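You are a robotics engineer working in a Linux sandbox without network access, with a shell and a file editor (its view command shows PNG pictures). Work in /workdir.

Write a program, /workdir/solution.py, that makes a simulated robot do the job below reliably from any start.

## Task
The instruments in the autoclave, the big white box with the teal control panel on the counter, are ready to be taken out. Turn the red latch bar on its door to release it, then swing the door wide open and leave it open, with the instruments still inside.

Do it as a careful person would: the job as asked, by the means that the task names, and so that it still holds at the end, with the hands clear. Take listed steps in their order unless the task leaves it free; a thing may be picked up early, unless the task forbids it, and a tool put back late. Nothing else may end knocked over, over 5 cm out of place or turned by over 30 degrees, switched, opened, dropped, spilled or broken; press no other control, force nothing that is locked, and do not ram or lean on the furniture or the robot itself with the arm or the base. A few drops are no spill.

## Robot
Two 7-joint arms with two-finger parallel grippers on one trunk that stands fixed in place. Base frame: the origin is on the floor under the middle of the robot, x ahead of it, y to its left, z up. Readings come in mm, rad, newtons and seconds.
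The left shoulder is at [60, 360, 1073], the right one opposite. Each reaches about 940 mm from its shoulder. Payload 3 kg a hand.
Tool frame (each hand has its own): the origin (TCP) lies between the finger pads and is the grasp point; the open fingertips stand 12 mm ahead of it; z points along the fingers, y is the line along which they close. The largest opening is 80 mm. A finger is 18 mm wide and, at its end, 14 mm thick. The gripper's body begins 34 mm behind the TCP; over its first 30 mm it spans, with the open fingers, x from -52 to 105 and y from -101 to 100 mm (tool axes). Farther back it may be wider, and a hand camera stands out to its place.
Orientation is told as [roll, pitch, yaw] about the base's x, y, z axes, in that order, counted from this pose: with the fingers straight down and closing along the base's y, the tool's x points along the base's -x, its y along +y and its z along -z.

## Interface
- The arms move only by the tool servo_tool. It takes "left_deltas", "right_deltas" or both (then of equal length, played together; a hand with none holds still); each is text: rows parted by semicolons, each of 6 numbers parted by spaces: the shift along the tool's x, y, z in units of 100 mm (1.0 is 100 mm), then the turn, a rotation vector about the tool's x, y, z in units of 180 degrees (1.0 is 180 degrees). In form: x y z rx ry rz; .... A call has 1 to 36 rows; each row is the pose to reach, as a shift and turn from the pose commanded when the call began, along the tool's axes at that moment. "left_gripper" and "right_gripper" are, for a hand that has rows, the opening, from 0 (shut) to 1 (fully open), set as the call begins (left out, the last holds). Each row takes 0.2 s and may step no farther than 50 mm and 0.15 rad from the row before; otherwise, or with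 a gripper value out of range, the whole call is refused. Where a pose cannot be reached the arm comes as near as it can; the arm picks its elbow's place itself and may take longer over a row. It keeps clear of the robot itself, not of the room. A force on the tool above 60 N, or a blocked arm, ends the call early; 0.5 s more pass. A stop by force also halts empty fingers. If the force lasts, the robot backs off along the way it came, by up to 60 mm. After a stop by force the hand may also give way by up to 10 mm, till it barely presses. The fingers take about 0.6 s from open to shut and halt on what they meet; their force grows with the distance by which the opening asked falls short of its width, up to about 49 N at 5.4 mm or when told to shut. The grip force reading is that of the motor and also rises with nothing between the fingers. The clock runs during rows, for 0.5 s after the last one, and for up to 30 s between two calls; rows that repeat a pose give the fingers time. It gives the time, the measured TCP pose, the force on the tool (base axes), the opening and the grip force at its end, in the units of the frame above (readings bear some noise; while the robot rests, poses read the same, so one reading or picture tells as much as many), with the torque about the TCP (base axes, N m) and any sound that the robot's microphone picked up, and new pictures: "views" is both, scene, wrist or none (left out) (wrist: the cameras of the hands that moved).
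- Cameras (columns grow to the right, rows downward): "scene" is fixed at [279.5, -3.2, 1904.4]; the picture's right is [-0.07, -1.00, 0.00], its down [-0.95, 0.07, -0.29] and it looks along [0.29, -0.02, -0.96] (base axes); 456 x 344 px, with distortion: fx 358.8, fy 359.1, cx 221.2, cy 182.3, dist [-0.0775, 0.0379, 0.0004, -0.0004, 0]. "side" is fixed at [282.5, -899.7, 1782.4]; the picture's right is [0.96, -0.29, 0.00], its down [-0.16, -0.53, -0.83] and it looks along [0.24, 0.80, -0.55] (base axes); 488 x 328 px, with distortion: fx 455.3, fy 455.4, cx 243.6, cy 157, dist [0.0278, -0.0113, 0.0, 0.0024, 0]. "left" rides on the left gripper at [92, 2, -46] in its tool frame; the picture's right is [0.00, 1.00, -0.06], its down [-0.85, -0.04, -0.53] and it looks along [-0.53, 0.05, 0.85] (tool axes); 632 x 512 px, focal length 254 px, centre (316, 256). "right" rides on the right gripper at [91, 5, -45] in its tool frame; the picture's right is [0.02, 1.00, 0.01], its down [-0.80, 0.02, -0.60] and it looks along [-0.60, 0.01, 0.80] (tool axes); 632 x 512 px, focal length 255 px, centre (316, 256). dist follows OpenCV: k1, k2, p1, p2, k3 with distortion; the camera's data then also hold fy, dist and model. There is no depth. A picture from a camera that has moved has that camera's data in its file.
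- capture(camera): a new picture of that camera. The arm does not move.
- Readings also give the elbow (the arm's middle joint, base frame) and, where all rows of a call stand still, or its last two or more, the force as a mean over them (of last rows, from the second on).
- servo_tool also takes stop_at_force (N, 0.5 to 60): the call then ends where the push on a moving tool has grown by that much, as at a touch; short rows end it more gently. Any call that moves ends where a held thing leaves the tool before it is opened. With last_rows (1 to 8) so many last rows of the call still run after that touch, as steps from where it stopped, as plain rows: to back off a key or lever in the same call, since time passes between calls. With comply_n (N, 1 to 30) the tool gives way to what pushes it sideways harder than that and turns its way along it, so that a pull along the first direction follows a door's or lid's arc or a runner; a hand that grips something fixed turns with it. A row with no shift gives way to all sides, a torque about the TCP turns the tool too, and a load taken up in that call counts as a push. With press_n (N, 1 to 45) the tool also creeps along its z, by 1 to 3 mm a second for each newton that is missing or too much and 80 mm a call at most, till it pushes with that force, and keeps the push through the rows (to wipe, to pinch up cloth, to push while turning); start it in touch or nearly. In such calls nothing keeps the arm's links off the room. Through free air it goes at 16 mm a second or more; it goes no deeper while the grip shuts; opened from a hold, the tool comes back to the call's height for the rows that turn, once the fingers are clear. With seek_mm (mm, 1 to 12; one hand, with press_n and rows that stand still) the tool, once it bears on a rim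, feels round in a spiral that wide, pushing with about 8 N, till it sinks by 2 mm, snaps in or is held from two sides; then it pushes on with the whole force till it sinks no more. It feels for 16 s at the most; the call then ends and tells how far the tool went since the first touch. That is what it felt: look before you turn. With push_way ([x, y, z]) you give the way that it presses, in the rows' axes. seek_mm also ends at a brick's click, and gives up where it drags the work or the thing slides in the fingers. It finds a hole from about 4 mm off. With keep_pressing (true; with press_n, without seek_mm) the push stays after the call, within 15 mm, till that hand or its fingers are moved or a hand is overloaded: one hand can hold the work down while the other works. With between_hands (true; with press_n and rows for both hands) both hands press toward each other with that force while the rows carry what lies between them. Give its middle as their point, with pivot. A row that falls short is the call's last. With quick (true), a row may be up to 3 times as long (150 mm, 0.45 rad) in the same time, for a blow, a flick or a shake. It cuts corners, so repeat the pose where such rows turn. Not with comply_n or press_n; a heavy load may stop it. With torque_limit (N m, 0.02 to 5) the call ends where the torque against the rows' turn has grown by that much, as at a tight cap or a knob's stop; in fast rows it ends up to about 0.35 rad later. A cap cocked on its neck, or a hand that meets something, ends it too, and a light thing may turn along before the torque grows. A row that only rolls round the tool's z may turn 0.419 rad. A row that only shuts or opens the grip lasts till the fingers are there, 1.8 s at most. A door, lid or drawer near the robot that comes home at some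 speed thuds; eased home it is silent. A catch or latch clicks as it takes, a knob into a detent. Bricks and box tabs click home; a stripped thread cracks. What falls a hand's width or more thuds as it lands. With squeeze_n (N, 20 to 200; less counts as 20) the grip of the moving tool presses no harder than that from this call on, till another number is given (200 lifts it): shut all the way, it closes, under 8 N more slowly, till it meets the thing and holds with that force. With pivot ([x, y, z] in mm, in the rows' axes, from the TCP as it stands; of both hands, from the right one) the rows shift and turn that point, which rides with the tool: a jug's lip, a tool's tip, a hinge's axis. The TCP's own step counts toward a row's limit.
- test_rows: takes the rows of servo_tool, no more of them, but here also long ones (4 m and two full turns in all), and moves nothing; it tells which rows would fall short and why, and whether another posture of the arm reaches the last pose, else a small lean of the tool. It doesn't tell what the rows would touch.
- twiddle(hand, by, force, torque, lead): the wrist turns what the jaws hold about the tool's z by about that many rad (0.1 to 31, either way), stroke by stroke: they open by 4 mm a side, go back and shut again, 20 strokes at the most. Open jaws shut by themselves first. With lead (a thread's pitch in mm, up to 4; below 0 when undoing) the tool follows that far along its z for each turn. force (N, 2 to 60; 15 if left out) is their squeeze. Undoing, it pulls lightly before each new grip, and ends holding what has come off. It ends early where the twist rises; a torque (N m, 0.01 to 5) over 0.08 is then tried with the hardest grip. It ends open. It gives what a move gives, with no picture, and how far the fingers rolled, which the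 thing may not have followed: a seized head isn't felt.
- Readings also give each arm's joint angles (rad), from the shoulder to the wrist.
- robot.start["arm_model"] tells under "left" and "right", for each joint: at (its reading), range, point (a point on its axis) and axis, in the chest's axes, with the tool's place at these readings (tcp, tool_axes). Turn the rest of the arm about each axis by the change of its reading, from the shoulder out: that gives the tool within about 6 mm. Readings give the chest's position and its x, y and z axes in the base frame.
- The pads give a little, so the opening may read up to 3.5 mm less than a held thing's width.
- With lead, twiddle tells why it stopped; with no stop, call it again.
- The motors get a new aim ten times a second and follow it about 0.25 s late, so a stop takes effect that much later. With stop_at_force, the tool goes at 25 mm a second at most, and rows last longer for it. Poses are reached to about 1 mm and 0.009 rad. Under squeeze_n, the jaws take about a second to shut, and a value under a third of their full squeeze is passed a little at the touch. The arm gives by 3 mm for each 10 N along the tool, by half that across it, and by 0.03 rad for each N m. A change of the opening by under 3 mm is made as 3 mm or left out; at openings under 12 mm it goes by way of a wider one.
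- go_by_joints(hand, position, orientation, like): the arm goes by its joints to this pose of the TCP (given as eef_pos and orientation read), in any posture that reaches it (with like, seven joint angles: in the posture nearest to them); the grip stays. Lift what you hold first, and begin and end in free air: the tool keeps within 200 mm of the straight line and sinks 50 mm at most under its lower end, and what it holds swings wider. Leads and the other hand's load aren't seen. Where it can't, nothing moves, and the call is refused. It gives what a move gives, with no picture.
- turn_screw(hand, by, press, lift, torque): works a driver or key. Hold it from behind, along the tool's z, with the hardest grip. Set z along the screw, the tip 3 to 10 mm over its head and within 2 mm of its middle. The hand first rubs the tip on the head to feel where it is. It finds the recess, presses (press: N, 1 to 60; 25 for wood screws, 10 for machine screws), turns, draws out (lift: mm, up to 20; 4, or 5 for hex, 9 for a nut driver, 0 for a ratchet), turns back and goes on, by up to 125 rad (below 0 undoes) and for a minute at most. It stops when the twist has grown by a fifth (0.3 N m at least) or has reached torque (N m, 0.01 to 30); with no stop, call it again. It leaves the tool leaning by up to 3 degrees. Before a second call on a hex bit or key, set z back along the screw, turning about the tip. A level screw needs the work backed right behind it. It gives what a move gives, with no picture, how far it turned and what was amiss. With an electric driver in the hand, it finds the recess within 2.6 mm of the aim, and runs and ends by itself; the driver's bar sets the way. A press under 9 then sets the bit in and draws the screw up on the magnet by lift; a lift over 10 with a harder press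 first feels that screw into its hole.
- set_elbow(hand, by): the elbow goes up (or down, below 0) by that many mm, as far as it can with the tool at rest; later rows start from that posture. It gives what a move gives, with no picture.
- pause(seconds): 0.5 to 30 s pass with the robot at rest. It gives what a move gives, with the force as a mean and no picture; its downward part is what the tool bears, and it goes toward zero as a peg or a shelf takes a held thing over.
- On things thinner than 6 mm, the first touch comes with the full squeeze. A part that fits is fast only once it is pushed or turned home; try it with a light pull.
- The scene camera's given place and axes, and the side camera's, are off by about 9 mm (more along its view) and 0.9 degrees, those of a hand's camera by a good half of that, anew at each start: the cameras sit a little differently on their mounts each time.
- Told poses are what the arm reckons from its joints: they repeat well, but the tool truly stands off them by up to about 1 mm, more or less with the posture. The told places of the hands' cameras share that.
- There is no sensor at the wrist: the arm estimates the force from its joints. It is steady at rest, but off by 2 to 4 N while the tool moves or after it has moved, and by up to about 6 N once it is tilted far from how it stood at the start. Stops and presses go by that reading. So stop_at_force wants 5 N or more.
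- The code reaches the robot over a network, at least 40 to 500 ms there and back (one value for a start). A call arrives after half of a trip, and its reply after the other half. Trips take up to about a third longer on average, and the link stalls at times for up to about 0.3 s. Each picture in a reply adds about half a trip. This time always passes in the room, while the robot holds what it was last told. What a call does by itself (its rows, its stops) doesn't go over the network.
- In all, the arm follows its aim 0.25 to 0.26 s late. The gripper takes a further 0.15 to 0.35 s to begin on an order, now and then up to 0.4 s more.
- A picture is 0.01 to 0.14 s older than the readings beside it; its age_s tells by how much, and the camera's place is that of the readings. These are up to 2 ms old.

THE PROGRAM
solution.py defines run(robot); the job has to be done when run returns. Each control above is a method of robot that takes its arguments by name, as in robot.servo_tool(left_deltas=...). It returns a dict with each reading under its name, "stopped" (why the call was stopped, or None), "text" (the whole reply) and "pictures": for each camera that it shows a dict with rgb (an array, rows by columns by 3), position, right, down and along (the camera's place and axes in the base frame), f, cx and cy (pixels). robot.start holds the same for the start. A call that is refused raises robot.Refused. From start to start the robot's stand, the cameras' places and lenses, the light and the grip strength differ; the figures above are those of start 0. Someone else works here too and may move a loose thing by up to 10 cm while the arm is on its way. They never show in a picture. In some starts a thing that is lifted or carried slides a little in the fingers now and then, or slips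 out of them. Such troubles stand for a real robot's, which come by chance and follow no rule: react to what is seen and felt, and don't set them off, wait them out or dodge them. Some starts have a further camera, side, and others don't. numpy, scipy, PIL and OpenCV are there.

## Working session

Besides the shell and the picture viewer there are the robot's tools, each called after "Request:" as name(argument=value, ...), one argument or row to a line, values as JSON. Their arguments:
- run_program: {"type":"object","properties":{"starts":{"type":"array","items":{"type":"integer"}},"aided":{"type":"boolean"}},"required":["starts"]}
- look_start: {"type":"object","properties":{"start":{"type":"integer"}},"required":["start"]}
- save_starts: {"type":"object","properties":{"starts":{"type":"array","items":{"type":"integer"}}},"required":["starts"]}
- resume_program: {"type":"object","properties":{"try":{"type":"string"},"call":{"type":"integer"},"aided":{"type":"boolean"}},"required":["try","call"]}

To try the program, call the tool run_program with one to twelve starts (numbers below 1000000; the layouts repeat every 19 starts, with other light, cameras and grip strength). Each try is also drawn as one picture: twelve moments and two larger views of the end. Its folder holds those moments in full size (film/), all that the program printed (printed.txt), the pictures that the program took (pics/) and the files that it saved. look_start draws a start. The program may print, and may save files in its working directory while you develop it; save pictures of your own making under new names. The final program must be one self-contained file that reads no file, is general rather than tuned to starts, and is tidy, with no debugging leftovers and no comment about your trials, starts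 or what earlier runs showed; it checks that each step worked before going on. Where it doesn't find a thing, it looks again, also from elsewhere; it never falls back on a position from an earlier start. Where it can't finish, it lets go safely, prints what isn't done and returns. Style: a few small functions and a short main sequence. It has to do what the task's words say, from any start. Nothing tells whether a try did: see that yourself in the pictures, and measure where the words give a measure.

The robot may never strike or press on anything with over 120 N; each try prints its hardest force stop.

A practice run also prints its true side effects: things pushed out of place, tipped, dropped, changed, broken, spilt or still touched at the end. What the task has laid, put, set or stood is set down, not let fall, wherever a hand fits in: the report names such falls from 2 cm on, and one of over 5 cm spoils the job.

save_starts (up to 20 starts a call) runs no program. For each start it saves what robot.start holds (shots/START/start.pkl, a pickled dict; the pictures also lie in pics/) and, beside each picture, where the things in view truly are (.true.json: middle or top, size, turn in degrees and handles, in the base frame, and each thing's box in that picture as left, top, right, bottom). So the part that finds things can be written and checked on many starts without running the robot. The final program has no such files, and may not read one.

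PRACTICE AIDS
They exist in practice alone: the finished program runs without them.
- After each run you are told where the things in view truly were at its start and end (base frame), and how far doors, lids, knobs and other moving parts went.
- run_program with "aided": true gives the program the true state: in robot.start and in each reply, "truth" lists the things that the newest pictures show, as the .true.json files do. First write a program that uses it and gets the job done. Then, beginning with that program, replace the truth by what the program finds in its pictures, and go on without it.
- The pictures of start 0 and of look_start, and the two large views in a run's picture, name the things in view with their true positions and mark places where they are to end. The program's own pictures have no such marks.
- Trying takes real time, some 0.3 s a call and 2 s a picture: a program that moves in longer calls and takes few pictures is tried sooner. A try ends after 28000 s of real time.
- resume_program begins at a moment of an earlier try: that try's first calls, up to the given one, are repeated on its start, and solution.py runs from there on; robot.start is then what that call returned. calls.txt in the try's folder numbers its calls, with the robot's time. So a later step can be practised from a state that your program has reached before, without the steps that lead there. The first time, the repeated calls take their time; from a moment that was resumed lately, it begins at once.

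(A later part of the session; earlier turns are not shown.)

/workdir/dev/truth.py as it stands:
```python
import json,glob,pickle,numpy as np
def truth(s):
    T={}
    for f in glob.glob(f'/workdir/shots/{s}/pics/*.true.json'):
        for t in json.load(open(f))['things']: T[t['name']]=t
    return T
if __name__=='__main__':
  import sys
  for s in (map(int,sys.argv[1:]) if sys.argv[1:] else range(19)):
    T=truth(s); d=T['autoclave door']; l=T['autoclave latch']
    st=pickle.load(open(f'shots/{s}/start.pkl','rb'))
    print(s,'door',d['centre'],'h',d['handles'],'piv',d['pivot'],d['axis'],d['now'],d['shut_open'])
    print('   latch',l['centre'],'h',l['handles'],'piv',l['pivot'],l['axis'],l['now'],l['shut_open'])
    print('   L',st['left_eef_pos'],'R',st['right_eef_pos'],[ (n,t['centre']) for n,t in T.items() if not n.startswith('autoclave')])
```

```bash
cd /workdir; cat dev/main.py; echo ------; cat dev/debug_tail.py; echo ------; cat dev/off1.py
```

```text
"""Release the autoclave's red latch bar and swing its door wide open.

The right hand measures the door with its camera, turns the bar and pulls the
door part way by its handle; the left hand takes the handle over for the rest.
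Lengths are in mm, angles in degrees; a pose is (position, matrix of tool axes).
"""
import itertools
import warnings
from dataclasses import dataclass

import cv2
import numpy as np
from scipy.ndimage import map_coordinates
from scipy.optimize import least_squares
from scipy.spatial.transform import Rotation

warnings.filterwarnings("ignore", message="Gimbal lock")

AHEAD, LEFT, UP = np.eye(3)
FINGERS_DOWN = np.diag([-1.0, 1.0, -1.0])
# Elbow-up postures in which a level hand has its camera on top.
POSTURE = {"left": [-0.6, -0.05, -0.25, 2.3, 1.1, 2.05, 0.75],
           "right": [-0.1, -0.4, 0.6, 2.5, -2.2, 0.65, -0.55]}
SEARCH_PLACES = [(520, -150, 1200), (520, 20, 1200), (520, -60, 1320), (480, 150, 1280), (520, -200, 1100)]
# Close views of the bar: offset from it (ahead, left, up), yaw and roll of the hand.
DOOR_VIEWS = [((-150, 150, 0), 0, 0), ((-90, 80, 10), -40, 0)]
HANDLE_VIEWS = [((-85, 5, -55), -10, 0), ((-85, -85, -55), -10, 0)]
ROLLED_VIEWS = [((-80, 30, 0), 0, -90)]

OPEN = 0.6          # finger opening for going round the bar or the handle
STAND_OFF = 70      # distance from which a grasp is approached
HOOK_DEPTH = 15     # this far past the handle's rod, the pads close behind it
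LATCH_FREE = 74     # tilt from which the bar counts as turned
HANDOVER, WIDE_OPEN = 60, 96


class Failed(Exception):
    """A step could not be done."""


# ---------------------------------------------------------------- geometry

def turn(axis, angle):
    return Rotation.from_rotvec(axis * angle, degrees=True).as_matrix()


def unit(vectors):
    return vectors / np.linalg.norm(vectors, axis=-1, keepdims=True)


def level(position, yaw=0.0, roll=0.0):
    """Pose with level fingers that point along yaw; at roll 0 the camera is on top."""
    return np.array(position, float), turn(UP, yaw) @ turn(AHEAD, roll) @ np.c_[UP, -LEFT, AHEAD]


def shifted(pose, x=0.0, y=0.0, z=0.0):
    return pose[0] + pose[1] @ [x, y, z], pose[1]


def swung(pose, centre, axis, angle):
    rotation = turn(axis, angle)
    return centre + rotation @ (pose[0] - centre), rotation @ pose[1]


def arc(pose, centre, axis, angle, step):
    count = int(np.clip(np.ceil(angle / step), 1, 36))
    return [swung(pose, centre, axis, angle * k / count) for k in range(1, count + 1)]


@dataclass
class Door:
    """The door's parts, placed as they lie when it is shut, and how far they are turned."""
    hub: np.ndarray             # point in the bar about which it turns
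    yaw: float                  # direction into the door's face
    tilt: float                 # of the bar, upward from level
    size: np.ndarray            # bar: half depth, half length, half height, corner radius
    hinge: np.ndarray = None
    handle: np.ndarray = None
    angle: float = 0.0

    def opened(self, pose, angle=None):
        """Where a pose on the shut door lies when the door stands at this angle."""
        angle = self.angle if angle is None else angle
        return swung(pose, self.hinge, -UP, angle) if angle else pose

    def bar(self):
        """Middle and axes of the bar; its hub is an eighth of its length from the end."""
        axes = turn(UP, self.yaw) @ turn(AHEAD, self.tilt)
        return self.hub + 0.75 * self.size[1] * axes[:, 1], axes


# ---------------------------------------------------------------- the arms

class Arm:
    def __init__(self, robot, side):
        self.robot, self.side = robot, side
        self.mount = np.zeros(6)    # shift and turn that correct the camera's told place
        self.shut = False
        self.read(robot.start)

    def read(self, reply, commanded=None):
        """Take in a reply. A holding hand is bent off its aim, so there the commanded pose is kept."""
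        axes = Rotation.from_euler("xyz", reply[f"{self.side}_orientation"]).as_matrix() @ FINGERS_DOWN
        self.pose = np.array(reply[f"{self.side}_eef_pos"], float), axes
        self.gap = reply[f"{self.side}_finger_gap"]
        if commanded and self.shut and not reply["stopped"]:
            self.pose = commanded
        return not reply["stopped"]

    def move(self, poses, step=40.0, **options):
        """Go through the poses in straight lines. False if the move was stopped."""
        origin, frame = self.pose
        rows = []
        for (p0, r0), (p1, r1) in zip([self.pose] + poses, poses):
            spin = Rotation.from_matrix(r0.T @ r1).as_rotvec()
            count = int(np.ceil(max(np.linalg.norm(p1 - p0) / step, np.linalg.norm(spin) / 0.13, 1)))
            for part in np.arange(1, count + 1) / count:
                rotation = Rotation.from_matrix(frame.T @ r0) * Rotation.from_rotvec(part * spin)
                row = np.r_[(p0 + part * (p1 - p0) - origin) @ frame / 100, rotation.as_rotvec() / np.pi]
                rows.append(" ".join(f"{value:.5f}" for value in row))
        return self.read(self.robot.servo_tool(**{f"{self.side}_deltas": ";".join(rows)}, **options), poses[-1])

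    def travel(self, *poses):
        if not self.move(list(poses)):
            raise Failed(f"the {self.side} arm was stopped on its way")

    def make_level(self, pose):
        """Draw back with the fingers down, then turn the hand level in free air."""
        self.travel((np.array([min(pose[0][0], 470), pose[0][1], 1220]), FINGERS_DOWN))
        orientation = Rotation.from_matrix(pose[1] @ FINGERS_DOWN).as_euler("xyz")
        if not self.read(self.robot.go_by_joints(hand=self.side, position=pose[0].tolist(),
                                                 orientation=orientation.tolist(), like=POSTURE[self.side])):
            raise Failed(f"the {self.side} hand could not be turned level")

    def grip(self, opening):
        self.shut = opening == 0
        self.move([self.pose], **{f"{self.side}_gripper": opening})

    def grasp(self, pose):
        """Come in along the fingers, stopping at a touch, and shut them."""
        self.travel(shifted(pose, z=-STAND_OFF))
        self.grip(OPEN)
        self.move([shifted(pose, z=-20), shifted(pose, z=-8), pose], step=5, stop_at_force=12)
        self.grip(0)

    def let_go(self):
        self.grip(OPEN)
        self.move([shifted(self.pose, z=-STAND_OFF)], step=15)

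    def look(self, pose):
        self.travel(pose)
        return View(self.robot.capture(camera=self.side)["pictures"][self.side])


# ---------------------------------------------------------------- seeing

def red_outlines(rgb):
    """Outlines, in pixels, of the strongly red patches that lie wholly in the picture."""
    zoom, near = 3, np.ones((15, 15), np.uint8)
    image = cv2.resize(cv2.GaussianBlur(rgb.astype(np.float32), (0, 0), 0.7), None, fx=zoom, fy=zoom)
    red = image[..., 0] - image[..., 1:].max(axis=2)
    strong = np.uint8((red > 0.4 * image[..., 0]) & (red > 30))
    inside_edge = 2 * red > cv2.dilate(red, near) + cv2.erode(red, near)
    _, labels, stats, _ = cv2.connectedComponentsWithStats(strong)
    outlines = []
    for label, (left, top, width, height, area) in enumerate(stats):
        margin = min(left, top, red.shape[1] - left - width, red.shape[0] - top - height)
        if label == 0 or area < 80 * zoom ** 2 or margin < 2 * zoom:
            continue
        patch = labels == label
        core = np.uint8(patch & (red > 0.65 * np.median(red[patch])))
        mask = cv2.dilate(core, near[:9, :9]) & inside_edge | cv2.erode(core, near[:5, :5])
        contours, _ = cv2.findContours(mask, cv2.RETR_EXTERNAL, cv2.CHAIN_APPROX_NONE)
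        outlines.append((max(contours, key=len)[:, 0] - 1) / zoom)
    return outlines


class View:
    """A picture from a hand's camera."""

    def __init__(self, picture):
        self.origin = np.array(picture["position"], float)
        self.axes = np.c_[picture["right"], picture["down"], picture["along"]]
        self.focal, self.centre = picture["f"], np.array([picture["cx"], picture["cy"]])
        self.brightness = np.log(cv2.GaussianBlur(picture["rgb"].mean(axis=2), (0, 0), 0.7) + 20)
        self.outlines = red_outlines(picture["rgb"])

    def camera(self, mount):
        return self.origin + self.axes @ mount[:3], self.axes @ turn(mount[3:], 1.0)

    def ray(self, pixel):
        return unit(self.axes @ np.append(pixel - self.centre, self.focal))

    def sample(self, points, mount):
        """Brightness where the points show; NaN outside the picture."""
        origin, axes = self.camera(mount)
        local = (points - origin) @ axes
        pixels = self.focal * local[..., :2] / np.maximum(local[..., 2:], 1) + self.centre
        return map_coordinates(self.brightness, [pixels[..., 1], pixels[..., 0]], order=1, cval=np.nan)

    def outline_at(self, point):
        """The red outline that lies in the direction of the point, if there is one."""
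        def miss(outline):
            return np.linalg.norm(np.cross(self.ray(outline.mean(axis=0)), point - self.origin))
        return max((outline for outline in self.outlines if miss(outline) < 30), key=len, default=None)

    def misfit(self, outline, bar, size, mount):
        """By how much the bar, a rounded box, misses each plane of sight that grazes the outline."""
        angles = np.radians(np.arange(7.5, 360, 15))
        ways = np.c_[np.cos(angles), np.sin(angles)]
        origin, axes = self.camera(mount)
        normals = unit(np.c_[ways, -((outline - self.centre) @ ways.T).max(axis=0) / self.focal]) @ axes.T
        return normals @ (bar[0] - origin) + np.abs(normals @ bar[1]) @ (size[:3] - size[3]) + size[3]


def match_bar(first, second):
    """Middle of a red thing within reach that both views show as a hand-sized bar, or None."""
    views, found = (first, second), []
    for outlines in itertools.product(first.outlines, second.outlines):
        boxes = [cv2.minAreaRect(np.float32(outline)) for outline in outlines]
        rays = [view.ray(np.array(box[0])) for view, box in zip(views, boxes)]
        ranges = np.linalg.lstsq(np.c_[rays[0], -rays[1]], second.origin - first.origin, rcond=None)[0]
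        ends = [view.origin + reach * ray for view, reach, ray in zip(views, ranges, rays)]
        middle, miss = np.mean(ends, axis=0), np.linalg.norm(ends[0] - ends[1])
        sizes = [np.sort(box[1]) * ((middle - view.origin) @ view.axes[:, 2]) / view.focal
                 for view, box in zip(views, boxes)]
        if miss < 12 and 620 < middle[0] < 950 and all(8 < w < 30 and max(50, 2.5 * w) < l < 130 for w, l in sizes):
            found.append((miss, middle))
    return min(found, key=lambda item: item[0])[1] if found else None


def search_bar(arm):
    """Look ahead from one place after another until two views agree on the red bar."""
    views = []
    for place in SEARCH_PLACES:
        views.append(arm.look(level(place)))
        for earlier in views[:-1]:
            middle = match_bar(earlier, views[-1])
            if middle is not None:
                return middle, views
    raise Failed("no red latch bar is in sight")


def fit_bar(views, middle):
    """Fit the bar and the camera's mounting error to all views. Gives the door and that error."""
    seen = [(view, view.outline_at(middle)) for view in views]
    seen = [(view, outline) for view, outline in seen if outline is not None]
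    if len(seen) < 5:
        return None, np.zeros(6)

    def errors(x):
        door, mount = Door(x[:3], x[3], x[4], x[5:9]), x[9:]
        pixels = [view.misfit(outline, door.bar(), door.size, mount) * view.focal
                  / np.linalg.norm(middle - view.origin) for view, outline in seen]
        return np.concatenate(pixels + [mount[:3] / 8, mount[3:] / 0.8, (door.size[3:] - 5) / 3])

    guess = np.r_[middle - 30 * LEFT, 0, 0, 8, 40, 8, 5, np.zeros(6)]
    fit = least_squares(errors, guess, loss="soft_l1", f_scale=0.5)
    if np.percentile(np.abs(fit.fun), 80) > 1.0:
        return None, np.zeros(6)
    return Door(fit.x[:3], fit.x[3], fit.x[4], fit.x[5:9]), fit.x[9:]


def find_upright(door, views, mount, box, bright, dark):
    """Find an upright line that is darker at the `dark` than at the `bright` offsets to its left.

    The box gives the ranges to search from the hub (into the door, left, up), in bar lengths.
    Gives the line's middle, or None unless two views show it clearly inside the box.
    """
    depths, lefts, heights = 2 * door.size[1] * np.array(box)
    grid = np.meshgrid(np.arange(*depths, 0.7), np.arange(*lefts, 0.7), np.linspace(*heights, 21), indexing="ij")
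    points = door.hub + np.stack(grid, axis=-1) @ turn(UP, door.yaw).T
    scores = []
    for view in views:
        across = unit(np.cross(UP, points - view.origin))
        light, shade = (np.array([view.sample(points + offset * across, mount) for offset in offsets])
                        for offsets in (bright, dark))
        contrast = np.maximum(light.min(axis=0) - shade, 0).mean(axis=0)
        scores.append(np.sqrt(np.nan_to_num(contrast)).mean(axis=-1))
    i, j = np.unravel_index(np.argmax(sum(scores)), scores[0].shape)
    inside = 0 < i < points.shape[0] - 1 and 0 < j < points.shape[1] - 1
    return points[i, j].mean(axis=0) if inside and sum(score[i, j] > 0.25 for score in scores) >= 2 else None


def survey(arm):
    """Measure the latch bar, the hinged edge of the door and the rod of its pull handle."""
    middle, views = search_bar(arm)
    handle_views = []
    for change in ((0, 0, 0), (-20, 10, -15), (10, -10, 10)):
        for entry in DOOR_VIEWS + HANDLE_VIEWS + ROLLED_VIEWS:
            offset, yaw, roll = entry
            views.append(arm.look(level(middle + offset + change, yaw, roll)))
            if entry in HANDLE_VIEWS:
                handle_views.append(views[-1])
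        door, arm.mount = fit_bar(views, middle)
        if door is None:
            continue
        door.hinge = find_upright(door, views, arm.mount, [(0.0, 0.75), (2.4, 4.3), (-1.9, 0.2)], [-2.5], [2.5])
        door.handle = find_upright(door, handle_views, arm.mount, [(-0.3, 0.2), (-0.4, 0.25), (-1.5, -1.15)],
                                   [-7, 7], np.linspace(-4.5, 4.5, 7))
        if door.hinge is not None and door.handle is not None:
            return door
    raise Failed("the door's latch, hinge and handle could not all be made out")


def see_turn(arm, pose, size, bar_at):
    """Look from the pose and give the angle at which bar_at(angle) matches the red bar."""
    for back in (0, 30):
        view = arm.look(shifted(pose, x=back / 2, y=back, z=-back))
        fits = []
        for outline in view.outlines:
            def errors(x):
                mount = arm.mount + np.r_[x[1:], 0, 0, 0]
                return np.r_[view.misfit(outline, bar_at(x[0]), size, mount), x[1:] / 5]
            guess = min(([angle, 0, 0, 0] for angle in range(0, 105, 4)),
                        key=lambda x: np.linalg.norm(errors(np.array(x))))
            fits.append(least_squares(errors, guess))
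        best = min(fits, key=lambda fit: fit.cost, default=None)
        if best is not None and np.sqrt(np.mean(best.fun ** 2)) < 1.5:
            return best.x[0]
    raise Failed("the red bar is not where it should show")


# ---------------------------------------------------------------- the job

def turn_latch(arm, door):
    """Take the bar near its tip and turn it up to its stop."""
    axis = turn(UP, door.yaw) @ AHEAD
    for _ in range(3):
        arm.grasp(shifted(level(door.hub, door.yaw, door.tilt - 90), x=1.75 * door.size[1] - 15))
        if arm.gap > door.size[2]:
            if door.tilt > 70 or arm.move(arc(arm.pose, door.hub, axis, 74 - door.tilt, 4)):
                arm.move(arc(arm.pose, door.hub, axis, 26, 1), stop_at_force=18)
        arm.let_go()
        shut_bar = swung(door.bar(), door.hub, axis, -door.tilt)
        door.tilt = see_turn(arm, shifted(level(door.hub, door.yaw), z=-85), door.size,
                             lambda tilt: swung(shut_bar, door.hub, axis, tilt))
        if door.tilt > LATCH_FREE:
            return
    raise Failed(f"the latch bar turned only {door.tilt:.0f} degrees")


def pull_door(arm, door, goal):
    """Close the fingertips behind the handle's rod and draw the door round to the goal angle."""
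    for _ in range(3):
        hook = shifted(level(door.handle, door.yaw), z=HOOK_DEPTH)
        arm.grasp(door.opened(hook))
        left = goal - door.angle
        free = door.angle > 5
        if not free:
            free = arm.move(arc(arm.pose, door.hinge, -UP, 8, 0.5), stop_at_force=52)
            left -= 8
        if free:
            arm.move(arc(arm.pose, door.hinge, -UP, left, 1.5), comply_n=12, stop_at_force=30)
        reached = door.yaw - np.degrees(np.arctan2(arm.pose[1][1, 2], arm.pose[1][0, 2]))
        arm.let_go()
        door.angle = see_turn(arm, door.opened(shifted(level(door.hub, door.yaw), z=-75), reached), door.size,
                              lambda angle: door.opened(door.bar(), angle))
        if door.angle > goal - 5:
            return
    raise Failed(f"the door opened only {door.angle:.0f} degrees")


def run(robot):
    left, right = Arm(robot, "left"), Arm(robot, "right")
    left_rest, right_rest = level((430, 480, 1180), -80), level((380, -330, 1180), -60)
    undone = "the latch is not released and the door is not open"
    try:
        left.make_level(left_rest)
        right.make_level(level(SEARCH_PLACES[0]))
        door = survey(right)
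        turn_latch(right, door)
        undone = "the door is not wide open"
        pull_door(right, door, HANDOVER)
        right.travel(shifted(right.pose, y=170), right_rest)    # round the door's free edge
        pull_door(left, door, WIDE_OPEN)
        undone = "the left hand is not drawn back"
        left.travel(left_rest)
        print(f"Done: latch turned {door.tilt:.0f} degrees, door open {door.angle:.0f} degrees.")
    except (Failed, robot.Refused) as reason:
        print(f"Not done: {undone} ({reason}).")
        for arm in (left, right):
            if arm.shut:
                arm.let_go()
------


# ---- dev wrapper
import pickle as _pk, time as _tm
_PICS = []
def _log(*a):
    with open('log.txt', 'a') as f: print(*a, file=f)
class _Spy:
    def __init__(s, robot): s.r = robot; s.start = robot.start; s.Refused = robot.Refused
    def _show(s, tag, h, r):
        import inspect
        names = [f.function for f in inspect.stack()[2:6]]
        A = Rotation.from_euler('xyz', r[h + '_orientation']).as_matrix() @ FINGERS_DOWN
        _log(h[0].upper(), '/'.join(n for n in names[::-1] if n not in ('move', 'run', '<module>', 'main')), tag, 't', r['time_s'], r[h + '_eef_pos'], 'yaw %.1f' % np.degrees(np.arctan2(A[1, 2], A[0, 2])), 'F', np.round(r[h + '_ft_force']).astype(int).tolist(), 'gap', r[h + '_finger_gap'], 'q', np.round(r[h + '_joint angles'], 1).tolist(), (r['stopped'] or '').split(';')[0])
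        for l in r['text'].split('\n'):
            if not l.startswith(('left_', 'right_', 'time_s', 'chest', 'stopped')) and 'joints allow' not in l: _log('    >', l[:200])
    def servo_tool(s, **k):
        r = s.r.servo_tool(**k); h = 'left' if 'left_deltas' in k else 'right'
        s._show('n%d' % (k[h + '_deltas'].count(';') + 1), h, r); return r
    def go_by_joints(s, **k):
        r = s.r.go_by_joints(**k); s._show('J', k['hand'], r); return r
    def capture(s, **k):
        r = s.r.capture(**k); _PICS.append(r['pictures'][k['camera']]); return r
_run, _survey, _see = run, survey, see_turn
_OUT = {}
def survey(arm):
    d = _survey(arm); _OUT['door'] = dict(vars(d)); _log('SURVEY', {k: np.round(v, 1).tolist() for k, v in vars(d).items()}, arm.mount.round(1))
    if _SURVEY_ONLY: raise Failed('survey only')
    return d
def see_turn(*a, **k):
    v = _see(*a, **k); _log('SEEN %.1f' % v); _OUT.setdefault('seen', []).append(round(float(v), 1)); return v
def run(robot):
    try: _run(_Spy(robot))
    finally:
        _pk.dump((_PICS, _OUT), open('mypics.pkl', 'wb')); print('seen', _OUT.get('seen'), 'pictures', len(_PICS))
_SURVEY_ONLY = False
------
import sys,glob,pickle,time,re
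import numpy as np
import main as m
from truth import truth
np.set_printoptions(precision=1, suppress=True, linewidth=190, sign=' ',floatmode='fixed')
class FakeArm:
    def __init__(s,P): s.P=list(P); s.mount=np.zeros(6); s.n=0
    def look(s,pose):
        s.n+=1
        if not s.P: raise m.Failed('out of pictures')
        return m.View(s.P.pop(0))
def ref(s):
    T=truth(s%19)
    lp = np.array(T['autoclave latch']['pivot']); hp = np.array(T['autoclave door']['pivot']); H=np.array(T['autoclave door']['handles'][0])
    dd = hp - lp; sc = np.linalg.norm(dd[:2]) / 281.3; yaw = np.degrees(np.arctan2(-dd[0], dd[1]))
    return lp,hp,H,sc,yaw
def report(tag,s,door,extra=''):
    lp,hp,H,sc,yaw=ref(s); A=m.turn(m.UP,yaw)
    print('%-16s'%tag,'hub',(door.hub-lp)@A+[28.6*sc,0,0],'yaw %5.2f tilt %5.2f'%(door.yaw-yaw,door.tilt),'hinge',((door.hinge-hp)@A)[:2],'handle',(door.handle-H)@A,extra)
if __name__=='__main__':
  for pat in sys.argv[1:]:
    for d in sorted(glob.glob('/workdir/runs/%s_*'%pat)):
        s=int(d.split('start')[-1]); P,O=pickle.load(open(d+'/mypics.pkl','rb'))
        a=FakeArm(P)
        try: door=m.survey(a)
        except m.Failed as e: print(d,'FAILED',e); continue
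        report(d.split('/')[-1],s,door,'n %d mount %s'%(a.n,a.mount[:3]))
```

```bash
cd /workdir/dev; ls ../runs; time python3 off1.py 009
```

```text
002_start0
004_start0
005_start7
006_start7
007_start7
008_start10
008_start14
008_start18
008_start5
008_start7
008_start9
009_start19
009_start20
009_start21
009_start22
009_start23
009_start25
009_start27
009_start30
009_start19      hub [-0.2  0.0  0.0] yaw  0.42 tilt  0.12 hinge [ 2.7 -0.2] handle [  0.3   0.1  15.7] n 7 mount [-0.9  3.1 -1.9]
009_start20      hub [-0.1  0.0  1.3] yaw  1.38 tilt  0.13 hinge [ 0.1  0.1] handle [-0.2  1.2 14.7] n 7 mount [-3.0 -1.0  0.1]
009_start21      hub [ 0.6 -1.2  0.1] yaw  0.14 tilt  0.13 hinge [ 1.2 -2.0] handle [ 0.2 -1.1 15.8] n 7 mount [ 5.2  1.3  1.4]
009_start22      hub [ 0.0 -0.3 -0.1] yaw  0.70 tilt  0.10 hinge [ 0.7 -1.1] handle [-2.3 -0.3 14.5] n 7 mount [-3.2  0.1 12.2]
009_start23      hub [ 0.1 -1.0  0.1] yaw  0.91 tilt  0.13 hinge [ 2.2 -1.5] handle [-3.2 -2.3 15.7] n 7 mount [ 4.5 -3.6 -5.7]
009_start25      hub [-0.6 -0.1  0.7] yaw  0.67 tilt  0.00 hinge [-2.4 -1.1] handle [  1.1   0.1  14.8] n 7 mount [-1.8  5.8  3.3]
009_start27      hub [-0.4 -0.1  1.3] yaw  1.42 tilt  0.45 hinge [-2.6 -0.9] handle [ 2.4 -0.3 16.1] n 7 mount [ -1.3   5.1 -14.4]
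009_start30      hub [ 0.2  0.6  0.7] yaw  0.86 tilt  0.00 hinge [-0.1  0.4] handle [-0.3  0.1 17.2] n 7 mount [ 2.0 -1.7 -6.8]
real	0m11.994s
user	0m11.270s
sys	0m1.180s
```

```bash
cd /workdir; cat dev/main.py dev/debug_tail.py > solution.py; tail -3 solution.py
```

```text
    finally:
        _pk.dump((_PICS, _OUT), open('mypics.pkl', 'wb')); print('seen', _OUT.get('seen'), 'pictures', len(_PICS))
_SURVEY_ONLY = False
```

Request:
run_program(
  starts=[10,23,27,9],
)

```text
start 10: the program ran to its end; ended at 111 s after 49 calls; force stops 0; side effects: none; picture: runs/010_start10/film.png
truly, at the start (base frame, mm): autoclave door middle [868.0, -63.0, 1129.0], turned to 0.0 degrees (shut 0.0, open 100.0); autoclave latch middle [824.0, -162.0, 1206.0], turned to -0.0 degrees (shut 0.0, open 80.0); curette pouch middle [728.0, -485.0, 923.0], turned 170.0 degrees
truly, at the end (base frame, mm): autoclave door middle [705.0, 109.0, 1129.0], turned to 95.7 degrees (shut 0.0, open 100.0); autoclave latch middle [595.0, 166.0, 1225.0], turned to 80.0 degrees (shut 0.0, open 80.0)
truly, parts that move: autoclave door turns from 0 (shut) to 100 (open) degrees: 0 at the start, 0 to 95.7 on the way, 95.7 at the end; autoclave latch turns from 0 (shut) to 80 (open) degrees: -0 at the start, -0 to 80 on the way, 80 at the end; autoclave start key slides from 0 (shut) to 3 (open) mm: -0 at the start, -0 to -0 on the way, -0 at the end; autoclave programme dial turns from -30 (shut) to 30 (open) degrees: -30 at the start, -30 to -30 on the way, -30 at the end; autoclave switch turns from -9 (shut) to 9 (open) degrees: -9 at the start, -9 to -9 on the way, -9 at the end; steam vent valve turns from 0 (shut) to 90 (open) degrees: 0 at the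 start, 0 to 0 on the way, 0 at the end
Done: latch turned 80 degrees, door open 96 degrees.
seen [80.0, 60.0, 96.3] pictures 10

start 23: the program ran to its end; ended at 112 s after 49 calls; force stops 0; side effects: none; picture: runs/010_start23/film.png
truly, at the start (base frame, mm): autoclave door middle [838.0, -67.0, 1019.0], turned to 0.0 degrees (shut 0.0, open 100.0); autoclave latch middle [799.0, -156.0, 1088.0], turned to -0.0 degrees (shut 0.0, open 80.0); curette pouch middle [728.0, -411.0, 835.0], turned 168.0 degrees; autoclave switch middle [816.0, -308.0, 878.0], turned to -9.0 degrees (shut -9.0, open 9.0); distilled-water jug middle [915.0, 194.0, 886.0], turned 123.0 degrees; ultraviolet cabinet timer middle [1004.0, 234.0, 1382.0], turned to -60.0 degrees (shut -60.0, open 60.0); autoclave tank middle [891.0, -302.0, 960.0], turned -94.0 degrees; autoclave start key middle [824.0, -173.0, 877.0], slid to -0.0 (shut 0.0, open 3.0); clean instrument tray middle [852.0, 395.0, 842.0], turned 65.0 degrees; ultraviolet cabinet switch middle [999.0, 72.0, 1385.0], turned to -9.0 degrees (shut -9.0, open 9.0)
truly, at the end (base frame, mm): autoclave door middle [691.0, 85.0, 1019.0], turned to 96.3 degrees (shut 0.0, open 100.0); autoclave latch middle [592.0, 136.0, 1105.0], turned to 80.0 degrees (shut 0.0, open 80.0)
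truly, parts that move: autoclave door turns from 0 (shut) to 100 (open) degrees: 0 at the start, 0 to 96.3 on the way, 96.3 at the end; autoclave latch turns from 0 (shut) to 80 (open) degrees: -0 at the start, -0 to 80 on the way, 80 at the end; autoclave switch turns from -9 (shut) to 9 (open) degrees: -9 at the start, -9 to -9 on the way, -9 at the end; ultraviolet cabinet timer turns from -60 (shut) to 60 (open) degrees: -60 at the start, -60 to -60 on the way, -60 at the end; autoclave start key slides from 0 (shut) to 3 (open) mm: -0 at the start, -0 to -0 on the way, -0 at the end; ultraviolet cabinet switch turns from -9 (shut) to 9 (open) degrees: -9 at the start, -9 to -9 on the way, -9 at the end; autoclave programme dial turns from -30 (shut) to 30 (open) degrees: -30 at the start, -30 to -30 on the way, -30 at the end; steam vent valve turns from 0 (shut) to 90 (open) degrees: 0 at the start, 0 to 0 on the way, 0 at the end
Done: latch turned 80 degrees, door open 95 degrees.
seen [79.9, 60.6, 94.8] pictures 10

start 27: the program ran to its end; ended at 110 s after 49 calls; force stops 0; side effects: none; picture: runs/010_start27/film.png
truly, at the start (base frame, mm): autoclave door middle [810.0, 50.0, 1019.0], turned to 0.0 degrees (shut 0.0, open 100.0); autoclave latch middle [779.0, -45.0, 1089.0], turned to -0.0 degrees (shut 0.0, open 80.0); autoclave switch middle [810.0, -198.0, 874.0], turned to -9.0 degrees (shut -9.0, open 9.0); distilled-water jug middle [777.0, 276.0, 886.0], turned 100.0 degrees; autoclave tank middle [887.0, -185.0, 959.0], turned -88.0 degrees; autoclave start key middle [806.0, -60.0, 874.0], slid to -0.0 (shut 0.0, open 3.0); curette pouch middle [728.0, -353.0, 831.0], turned -170.0 degrees; autoclave programme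 dial middle [798.0, 11.0, 871.0], turned to -30.0 degrees (shut -30.0, open 30.0); clean instrument tray middle [710.0, 577.0, 837.0], turned 85.0 degrees
truly, at the end (base frame, mm): autoclave door middle [646.0, 185.0, 1019.0], turned to 94.0 degrees (shut 0.0, open 100.0); autoclave latch middle [539.0, 223.0, 1107.0], turned to 80.0 degrees (shut 0.0, open 80.0)
truly, parts that move: autoclave door turns from 0 (shut) to 100 (open) degrees: 0 at the start, 0 to 94 on the way, 94 at the end; autoclave latch turns from 0 (shut) to 80 (open) degrees: -0 at the start, -0 to 80 on the way, 80 at the end; autoclave switch turns from -9 (shut) to 9 (open) degrees: -9 at the start, -9 to -9 on the way, -9 at the end; autoclave start key slides from 0 (shut) to 3 (open) mm: -0 at the start, -0 to -0 on the way, -0 at the end; autoclave programme dial turns from -30 (shut) to 30 (open) degrees: -30 at the start, -30 to -30 on the way, -30 at the end; steam vent valve turns from 0 (shut) to 90 (open) degrees: 0 at the start, 0 to 0 on the way, 0 at the end; distiller switch turns from -9 (shut) to 9 (open) degrees: -9 at the start, -9 to -9 on the way, -9 at the end
Done: latch turned 80 degrees, door open 97 degrees.
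seen [79.9, 59.6, 97.4] pictures 10

start 9: the program ran to its end; ended at 118 s after 58 calls; force stops 1, the hardest at 60 N; side effects: none; picture: runs/010_start9/film.png
truly, at the start (base frame, mm): autoclave door middle [817.0, -18.0, 994.0], turned to 0.0 degrees (shut 0.0, open 100.0); distilled-water jug middle [791.0, 206.0, 868.0], turned 176.0 degrees; autoclave latch middle [780.0, -106.0, 1062.0], turned to -0.0 degrees (shut 0.0, open 80.0); autoclave programme dial middle [803.0, -54.0, 852.0], turned to -30.0 degrees (shut -30.0, open 30.0); autoclave start key middle [805.0, -122.0, 855.0], slid to -0.0 (shut 0.0, open 3.0); clean instrument tray middle [797.0, 441.0, 819.0], turned 90.0 degrees
truly, at the end (base frame, mm): autoclave door middle [670.0, 131.0, 994.0], turned to 96.3 degrees (shut 0.0, open 100.0); autoclave latch middle [572.0, 180.0, 1079.0], turned to 80.0 degrees (shut 0.0, open 80.0)
truly, parts that move: autoclave door turns from 0 (shut) to 100 (open) degrees: 0 at the start, 0 to 96.3 on the way, 96.3 at the end; autoclave latch turns from 0 (shut) to 80 (open) degrees: -0 at the start, -0 to 80 on the way, 80 at the end; autoclave programme dial turns from -30 (shut) to 30 (open) degrees: -30 at the start, -30 to -30 on the way, -30 at the end; autoclave start key slides from 0 (shut) to 3 (open) mm: -0 at the start, -0 to -0 on the way, -0 at the end; autoclave switch turns from -9 (shut) to 9 (open) degrees: -9 at the start, -9 to -9 on the way, -9 at the end; steam vent valve turns from 0 (shut) to 90 (open) degrees: 0 at the start, 0 to 0 on the way, 0 at the end; distiller switch turns from -9 (shut) to 9 (open) degrees: -9 at the start, -9 to -9 on the way, -9 at the end; distiller start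 key slides from 0 (shut) to 3 (open) mm: -0 at the start, -0 to -0 on the way, -0 at the end
Done: latch turned 80 degrees, door open 97 degrees.
seen [6.0, 80.2, 60.6, 96.6] pictures 11
```

```bash
cd /workdir/runs; cat 010_start9/log.txt | cut -c1-230; cd ../dev; python3 off1.py 010
```

```text
L make_level/travel n10 t 2.6 [429.4, 479.8, 1220.6] yaw -36.8 F [0, -2, 0] gap 80.1 q [-0.0, -0.6, -0.2, 2.2, -0.1, 1.5, -0.2] 
L make_level J t 5.1 [429.9, 479.7, 1180.3] yaw -79.8 F [3, -3, -1] gap 80.1 q [-0.6, -0.1, -0.3, 2.3, 1.1, 2.1, 0.8] 
R make_level/travel n4 t 6.5 [469.5, -149.6, 1220.3] yaw -56.2 F [0, -2, 0] gap 80.1 q [0.2, -0.3, 0.3, 2.0, 0.1, 1.4, 0.4] 
R make_level J t 10.5 [519.8, -149.8, 1199.7] yaw -0.1 F [-1, 1, -1] gap 80.1 q [-0.0, -0.6, 0.5, 2.6, -2.3, 0.5, -0.5] 
R search_bar/look/travel n1 t 11.3 [519.9, -149.9, 1199.9] yaw -0.2 F [-1, 1, -2] gap 80.1 q [-0.0, -0.6, 0.5, 2.6, -2.3, 0.5, -0.5] 
R search_bar/look/travel n5 t 13.3 [519.8, 19.7, 1200.2] yaw 0.1 F [0, 0, -3] gap 80.1 q [-0.0, -0.2, 0.8, 2.3, -1.9, 0.9, -0.8] 
R survey/look/travel n5 t 16.1 [621.6, 60.1, 1068.5] yaw 0.4 F [0, 1, -3] gap 80.1 q [0.0, 0.4, 0.8, 2.1, -2.3, 1.3, -0.8] 
R survey/look/travel n6 t 18.4 [681.9, -9.4, 1076.8] yaw -40.3 F [1, 0, -1] gap 80.1 q [0.2, 0.7, 0.8, 1.6, -2.0, 1.8, -1.0] 
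R survey/look/travel n5 t 21.1 [687.2, -84.8, 1012.9] yaw -9.8 F [0, 1, -2] gap 80.1 q [-0.1, 0.5, 0.7, 2.1, -2.4, 1.3, -0.7] 
R survey/look/travel n3 t 22.7 [686.6, -173.6, 1012.1] yaw -10.1 F [0, 1, -4] gap 80.1 q [-0.2, 0.3, 0.6, 2.3, -2.5, 1.2, -0.5] 
R survey/look/travel n13 t 26.2 [692.1, -59.6, 1067.0] yaw -0.1 F [0, 0, -4] gap 80.1 q [0.1, 0.3, 0.5, 2.1, -2.5, 1.0, -2.2] 
SURVEY {'hub': [771.7, -121.7, 1063.4], 'yaw': -2.3, 'tilt': 0.2, 'size': [6.3, 36.9, 7.1, 4.7], 'hinge': [810.3, 124.0, 1000.7], 'handle': [764.0, -128.5, 965.6], 'angle': 0.0} [ 1.1  0.3  3.2 -0.3  0.5  0. ]
R turn_latch/grasp/travel n1 t 27.9 [703.7, -69.4, 1063.8] yaw -2.0 F [-1, 1, -3] gap 80.1 q [0.0, 0.3, 0.5, 2.1, -2.5, 1.0, -2.2] 
R turn_latch/grasp/grip n1 t 29.1 [703.7, -69.9, 1063.8] yaw -2.0 F [-1, 1, -3] gap 48.0 q [0.0, 0.3, 0.5, 2.1, -2.5, 1.0, -2.2] 
R turn_latch/grasp n16 t 33.0 [773.9, -72.1, 1063.5] yaw -2.6 F [-1, 1, -3] gap 48.0 q [0.0, 0.5, 0.5, 1.8, -2.5, 0.9, -2.2] 
R turn_latch/grasp/grip n1 t 34.2 [773.5, -72.0, 1063.4] yaw -2.6 F [-1, 0, -3] gap 14.7 q [0.0, 0.5, 0.5, 1.8, -2.5, 0.9, -2.2] stopped in row 1 (right hand): the force on the tool passed its limit at 60 N (the readings are from 
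    > stops so far: 1, the hardest at 60 N
R turn_latch n19 t 35.5 [773.4, -72.4, 1067.7] yaw -2.5 F [-1, 0, -1] gap 14.7 q [0.0, 0.5, 0.5, 1.8, -2.5, 0.9, -2.2] stopped in row 2 (right hand): the held thing left the tool
    > stops so far: 1, the hardest at 60 N
R turn_latch/let_go/grip n1 t 36.5 [773.4, -72.2, 1065.6] yaw -2.5 F [0, 1, -1] gap 47.7 q [0.0, 0.5, 0.5, 1.8, -2.5, 0.9, -2.1] 
    > stops so far: 1, the hardest at 60 N
R turn_latch/let_go n5 t 38.1 [703.3, -69.1, 1066.3] yaw -2.5 F [1, 0, -3] gap 47.7 q [0.0, 0.3, 0.5, 2.1, -2.4, 1.0, -2.1] 
    > stops so far: 1, the hardest at 60 N
R see_turn/look/travel n12 t 41.1 [687.1, -119.0, 1062.9] yaw -2.3 F [-1, 2, -2] gap 47.7 q [-0.2, 0.3, 0.7, 2.2, -2.5, 1.0, -0.5] 
    > stops so far: 1, the hardest at 60 N
SEEN 6.0
R turn_latch/grasp/travel n12 t 44.5 [703.9, -69.2, 1068.2] yaw -2.6 F [0, 0, -2] gap 47.7 q [0.0, 0.3, 0.5, 2.1, -2.4, 1.0, -2.1] 
    > stops so far: 1, the hardest at 60 N
R turn_latch/grasp/grip n1 t 45.3 [703.5, -68.8, 1068.4] yaw -2.4 F [0, 1, -2] gap 47.7 q [0.0, 0.3, 0.5, 2.1, -2.4, 1.0, -2.1] 
    > stops so far: 1, the hardest at 60 N
R turn_latch/grasp n16 t 49.1 [773.4, -72.6, 1068.7] yaw -2.4 F [0, 0, -3] gap 47.7 q [0.0, 0.5, 0.5, 1.8, -2.5, 0.9, -2.1] 
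    > stops so far: 1, the hardest at 60 N
R turn_latch/grasp/grip n1 t 51.1 [773.3, -72.5, 1068.6] yaw -2.5 F [-1, 1, -3] gap 14.7 q [0.0, 0.5, 0.5, 1.8, -2.5, 0.9, -2.1] 
    > stops so far: 1, the hardest at 60 N
R turn_latch n18 t 55.3 [771.5, -107.7, 1110.6] yaw -2.4 F [0, 5, -6] gap 14.7 q [-0.2, 0.4, 0.7, 1.9, -2.5, 0.9, -1.0] 
    > stops so far: 1, the hardest at 60 N
R turn_latch n26 t 59.4 [771.2, -113.1, 1111.2] yaw -2.1 F [2, 5, -5] gap 16.5 q [-0.2, 0.4, 0.7, 1.9, -2.5, 0.9, -0.8] stopped in row 17 (right hand): the force on the tool changed by as much as was asked
    > stops so far: 1, the hardest at 60 N
R turn_latch/let_go/grip n1 t 61.6 [771.2, -113.1, 1111.6] yaw -2.4 F [0, 1, -3] gap 48.3 q [-0.2, 0.4, 0.7, 1.9, -2.5, 0.9, -0.8] 
    > right hand out of reach, approached as far as the arm can: row 1 (row 1: the arm can't take that pose from this posture; short by 0.0 mm and 0.052 rad)
    > stops so far: 1, the hardest at 60 N
R turn_latch/let_go n5 t 63.2 [701.3, -111.4, 1111.2] yaw -2.3 F [0, 1, -3] gap 48.3 q [-0.2, 0.2, 0.7, 2.1, -2.5, 0.9, -0.7] 
    > stops so far: 1, the hardest at 60 N
R see_turn/look/travel n2 t 64.3 [686.7, -118.2, 1063.7] yaw -2.3 F [1, 1, -2] gap 48.3 q [-0.2, 0.3, 0.7, 2.2, -2.5, 1.0, -0.6] 
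    > stops so far: 1, the hardest at 60 N
SEEN 80.2
R pull_door/grasp/travel n3 t 66.0 [709.2, -126.0, 964.6] yaw -2.4 F [1, 1, -2] gap 48.3 q [-0.2, 0.5, 0.7, 2.1, -2.7, 1.2, -0.5] 
    > stops so far: 1, the hardest at 60 N
R pull_door/grasp/grip n1 t 66.8 [708.9, -126.0, 964.9] yaw -2.3 F [0, 1, -2] gap 48.3 q [-0.2, 0.5, 0.7, 2.1, -2.7, 1.2, -0.5] 
    > stops so far: 1, the hardest at 60 N
R pull_door/grasp n16 t 70.7 [778.6, -128.6, 965.7] yaw -2.4 F [0, 1, -2] gap 48.3 q [-0.2, 0.7, 0.6, 1.9, -2.7, 1.1, -0.6] 
    > stops so far: 1, the hardest at 60 N
R pull_door/grasp/grip n1 t 72.3 [779.0, -129.1, 965.7] yaw -2.4 F [0, 1, -3] gap 0.0 q [-0.2, 0.7, 0.6, 1.9, -2.7, 1.1, -0.6] 
    > stops so far: 1, the hardest at 60 N
R pull_door n16 t 76.1 [744.3, -122.3, 966.7] yaw -10.2 F [1, 0, -2] gap 0.0 q [-0.1, 0.6, 0.6, 2.0, -2.6, 1.3, -0.6] 
    > stops so far: 1, the hardest at 60 N
R pull_door n35 t 86.0 [575.8, 23.8, 965.6] yaw -62.3 F [2, -1, -1] gap 0.0 q [0.5, 1.0, 0.7, 1.3, -1.7, 2.3, -0.8] 
    > stops so far: 1, the hardest at 60 N
R pull_door/let_go/grip n1 t 87.2 [575.9, 23.9, 965.8] yaw -62.3 F [2, -1, -2] gap 48.0 q [0.5, 1.0, 0.7, 1.3, -1.7, 2.3, -0.8] 
    > stops so far: 1, the hardest at 60 N
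R pull_door/let_go n5 t 88.8 [543.5, 85.8, 965.6] yaw -62.4 F [2, -1, -1] gap 48.0 q [0.7, 1.2, 0.7, 1.1, -1.7, 2.3, -0.9] 
    > stops so far: 1, the hardest at 60 N
R see_turn/look/travel n3 t 90.0 [542.1, 101.8, 1062.7] yaw -62.3 F [2, -1, -2] gap 48.0 q [0.7, 1.0, 0.7, 1.1, -1.8, 2.4, -1.0] 
    > stops so far: 1, the hardest at 60 N
SEEN 60.6
R travel n15 t 94.0 [380.3, -330.3, 1182.1] yaw -59.9 F [2, 0, -1] gap 48.0 q [0.2, -0.8, 0.6, 2.9, -1.2, 1.4, -1.1] 
    > stops so far: 1, the hardest at 60 N
L pull_door/grasp/travel n12 t 97.2 [541.6, 89.6, 964.5] yaw -63.0 F [3, -2, 0] gap 80.1 q [-0.0, 0.2, 0.3, 2.5, 2.2, 1.2, 0.3] 
    > stops so far: 1, the hardest at 60 N
L pull_door/grasp/grip n1 t 98.4 [541.6, 90.0, 964.6] yaw -63.0 F [3, -2, 0] gap 48.0 q [-0.0, 0.2, 0.3, 2.5, 2.2, 1.2, 0.3] 
    > stops so far: 1, the hardest at 60 N
L pull_door/grasp n16 t 102.3 [574.9, 26.8, 966.6] yaw -63.1 F [2, -1, 0] gap 48.0 q [0.1, 0.3, 0.3, 2.3, 2.3, 1.1, 0.3] 
    > stops so far: 1, the hardest at 60 N
L pull_door/grasp/grip n1 t 103.7 [574.9, 26.9, 966.6] yaw -63.0 F [3, -1, 0] gap 0.0 q [0.1, 0.3, 0.3, 2.3, 2.3, 1.1, 0.3] 
    > stops so far: 1, the hardest at 60 N
L pull_door n24 t 110.6 [561.2, 181.1, 966.0] yaw -98.1 F [3, -3, 2] gap 0.0 q [-0.2, 0.5, 0.1, 2.1, 1.4, 1.6, 0.6] 
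    > stops so far: 1, the hardest at 60 N
L pull_door/let_go/grip n1 t 112.0 [561.2, 180.9, 965.9] yaw -98.1 F [3, -4, 2] gap 47.7 q [-0.2, 0.5, 0.1, 2.1, 1.4, 1.6, 0.6] 
    > stops so far: 1, the hardest at 60 N
L pull_door/let_go n5 t 113.7 [571.8, 250.4, 965.7] yaw -98.2 F [3, -2, 1] gap 47.7 q [-0.3, 0.5, 0.1, 2.1, 1.3, 1.7, 0.6] 
    > stops so far: 1, the hardest at 60 N
L see_turn/look/travel n3 t 114.9 [581.6, 263.3, 1063.9] yaw -98.5 F [4, -2, 0] gap 47.7 q [-0.3, 0.3, 0.1, 2.0, 1.3, 1.8, 0.7] 
    > stops so far: 1, the hardest at 60 N
SEEN 96.6
L travel n8 t 117.6 [429.8, 480.7, 1179.4] yaw -80.4 F [4, -3, 0] gap 47.7 q [-0.6, -0.1, -0.3, 2.3, 1.1, 2.1, 0.8] 
    > stops so far: 1, the hardest at 60 N
010_start10      hub [-0.5 -0.5 -0.1] yaw  0.42 tilt -0.12 hinge [-0.3 -1.3] handle [-0.8 -1.0 15.7] n 7 mount [-4.0 -2.4  4.4]
010_start23      hub [-0.0 -1.1  0.3] yaw  1.34 tilt  0.28 hinge [ 1.5 -1.0] handle [-3.4 -1.9 15.3] n 7 mount [ 4.8 -3.5 -6.6]
010_start27      hub [-0.3 -0.4  1.4] yaw  1.66 tilt  0.49 hinge [-3.6 -1.1] handle [ 3.2 -0.7 15.8] n 7 mount [ -1.1   5.1 -15.2]
010_start9       hub [-1.3  1.0  1.4] yaw  0.50 tilt  0.25 hinge [ 0.2  2.0] handle [-4.1  1.3 14.6] n 7 mount [ 1.1  0.3  3.2]
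```

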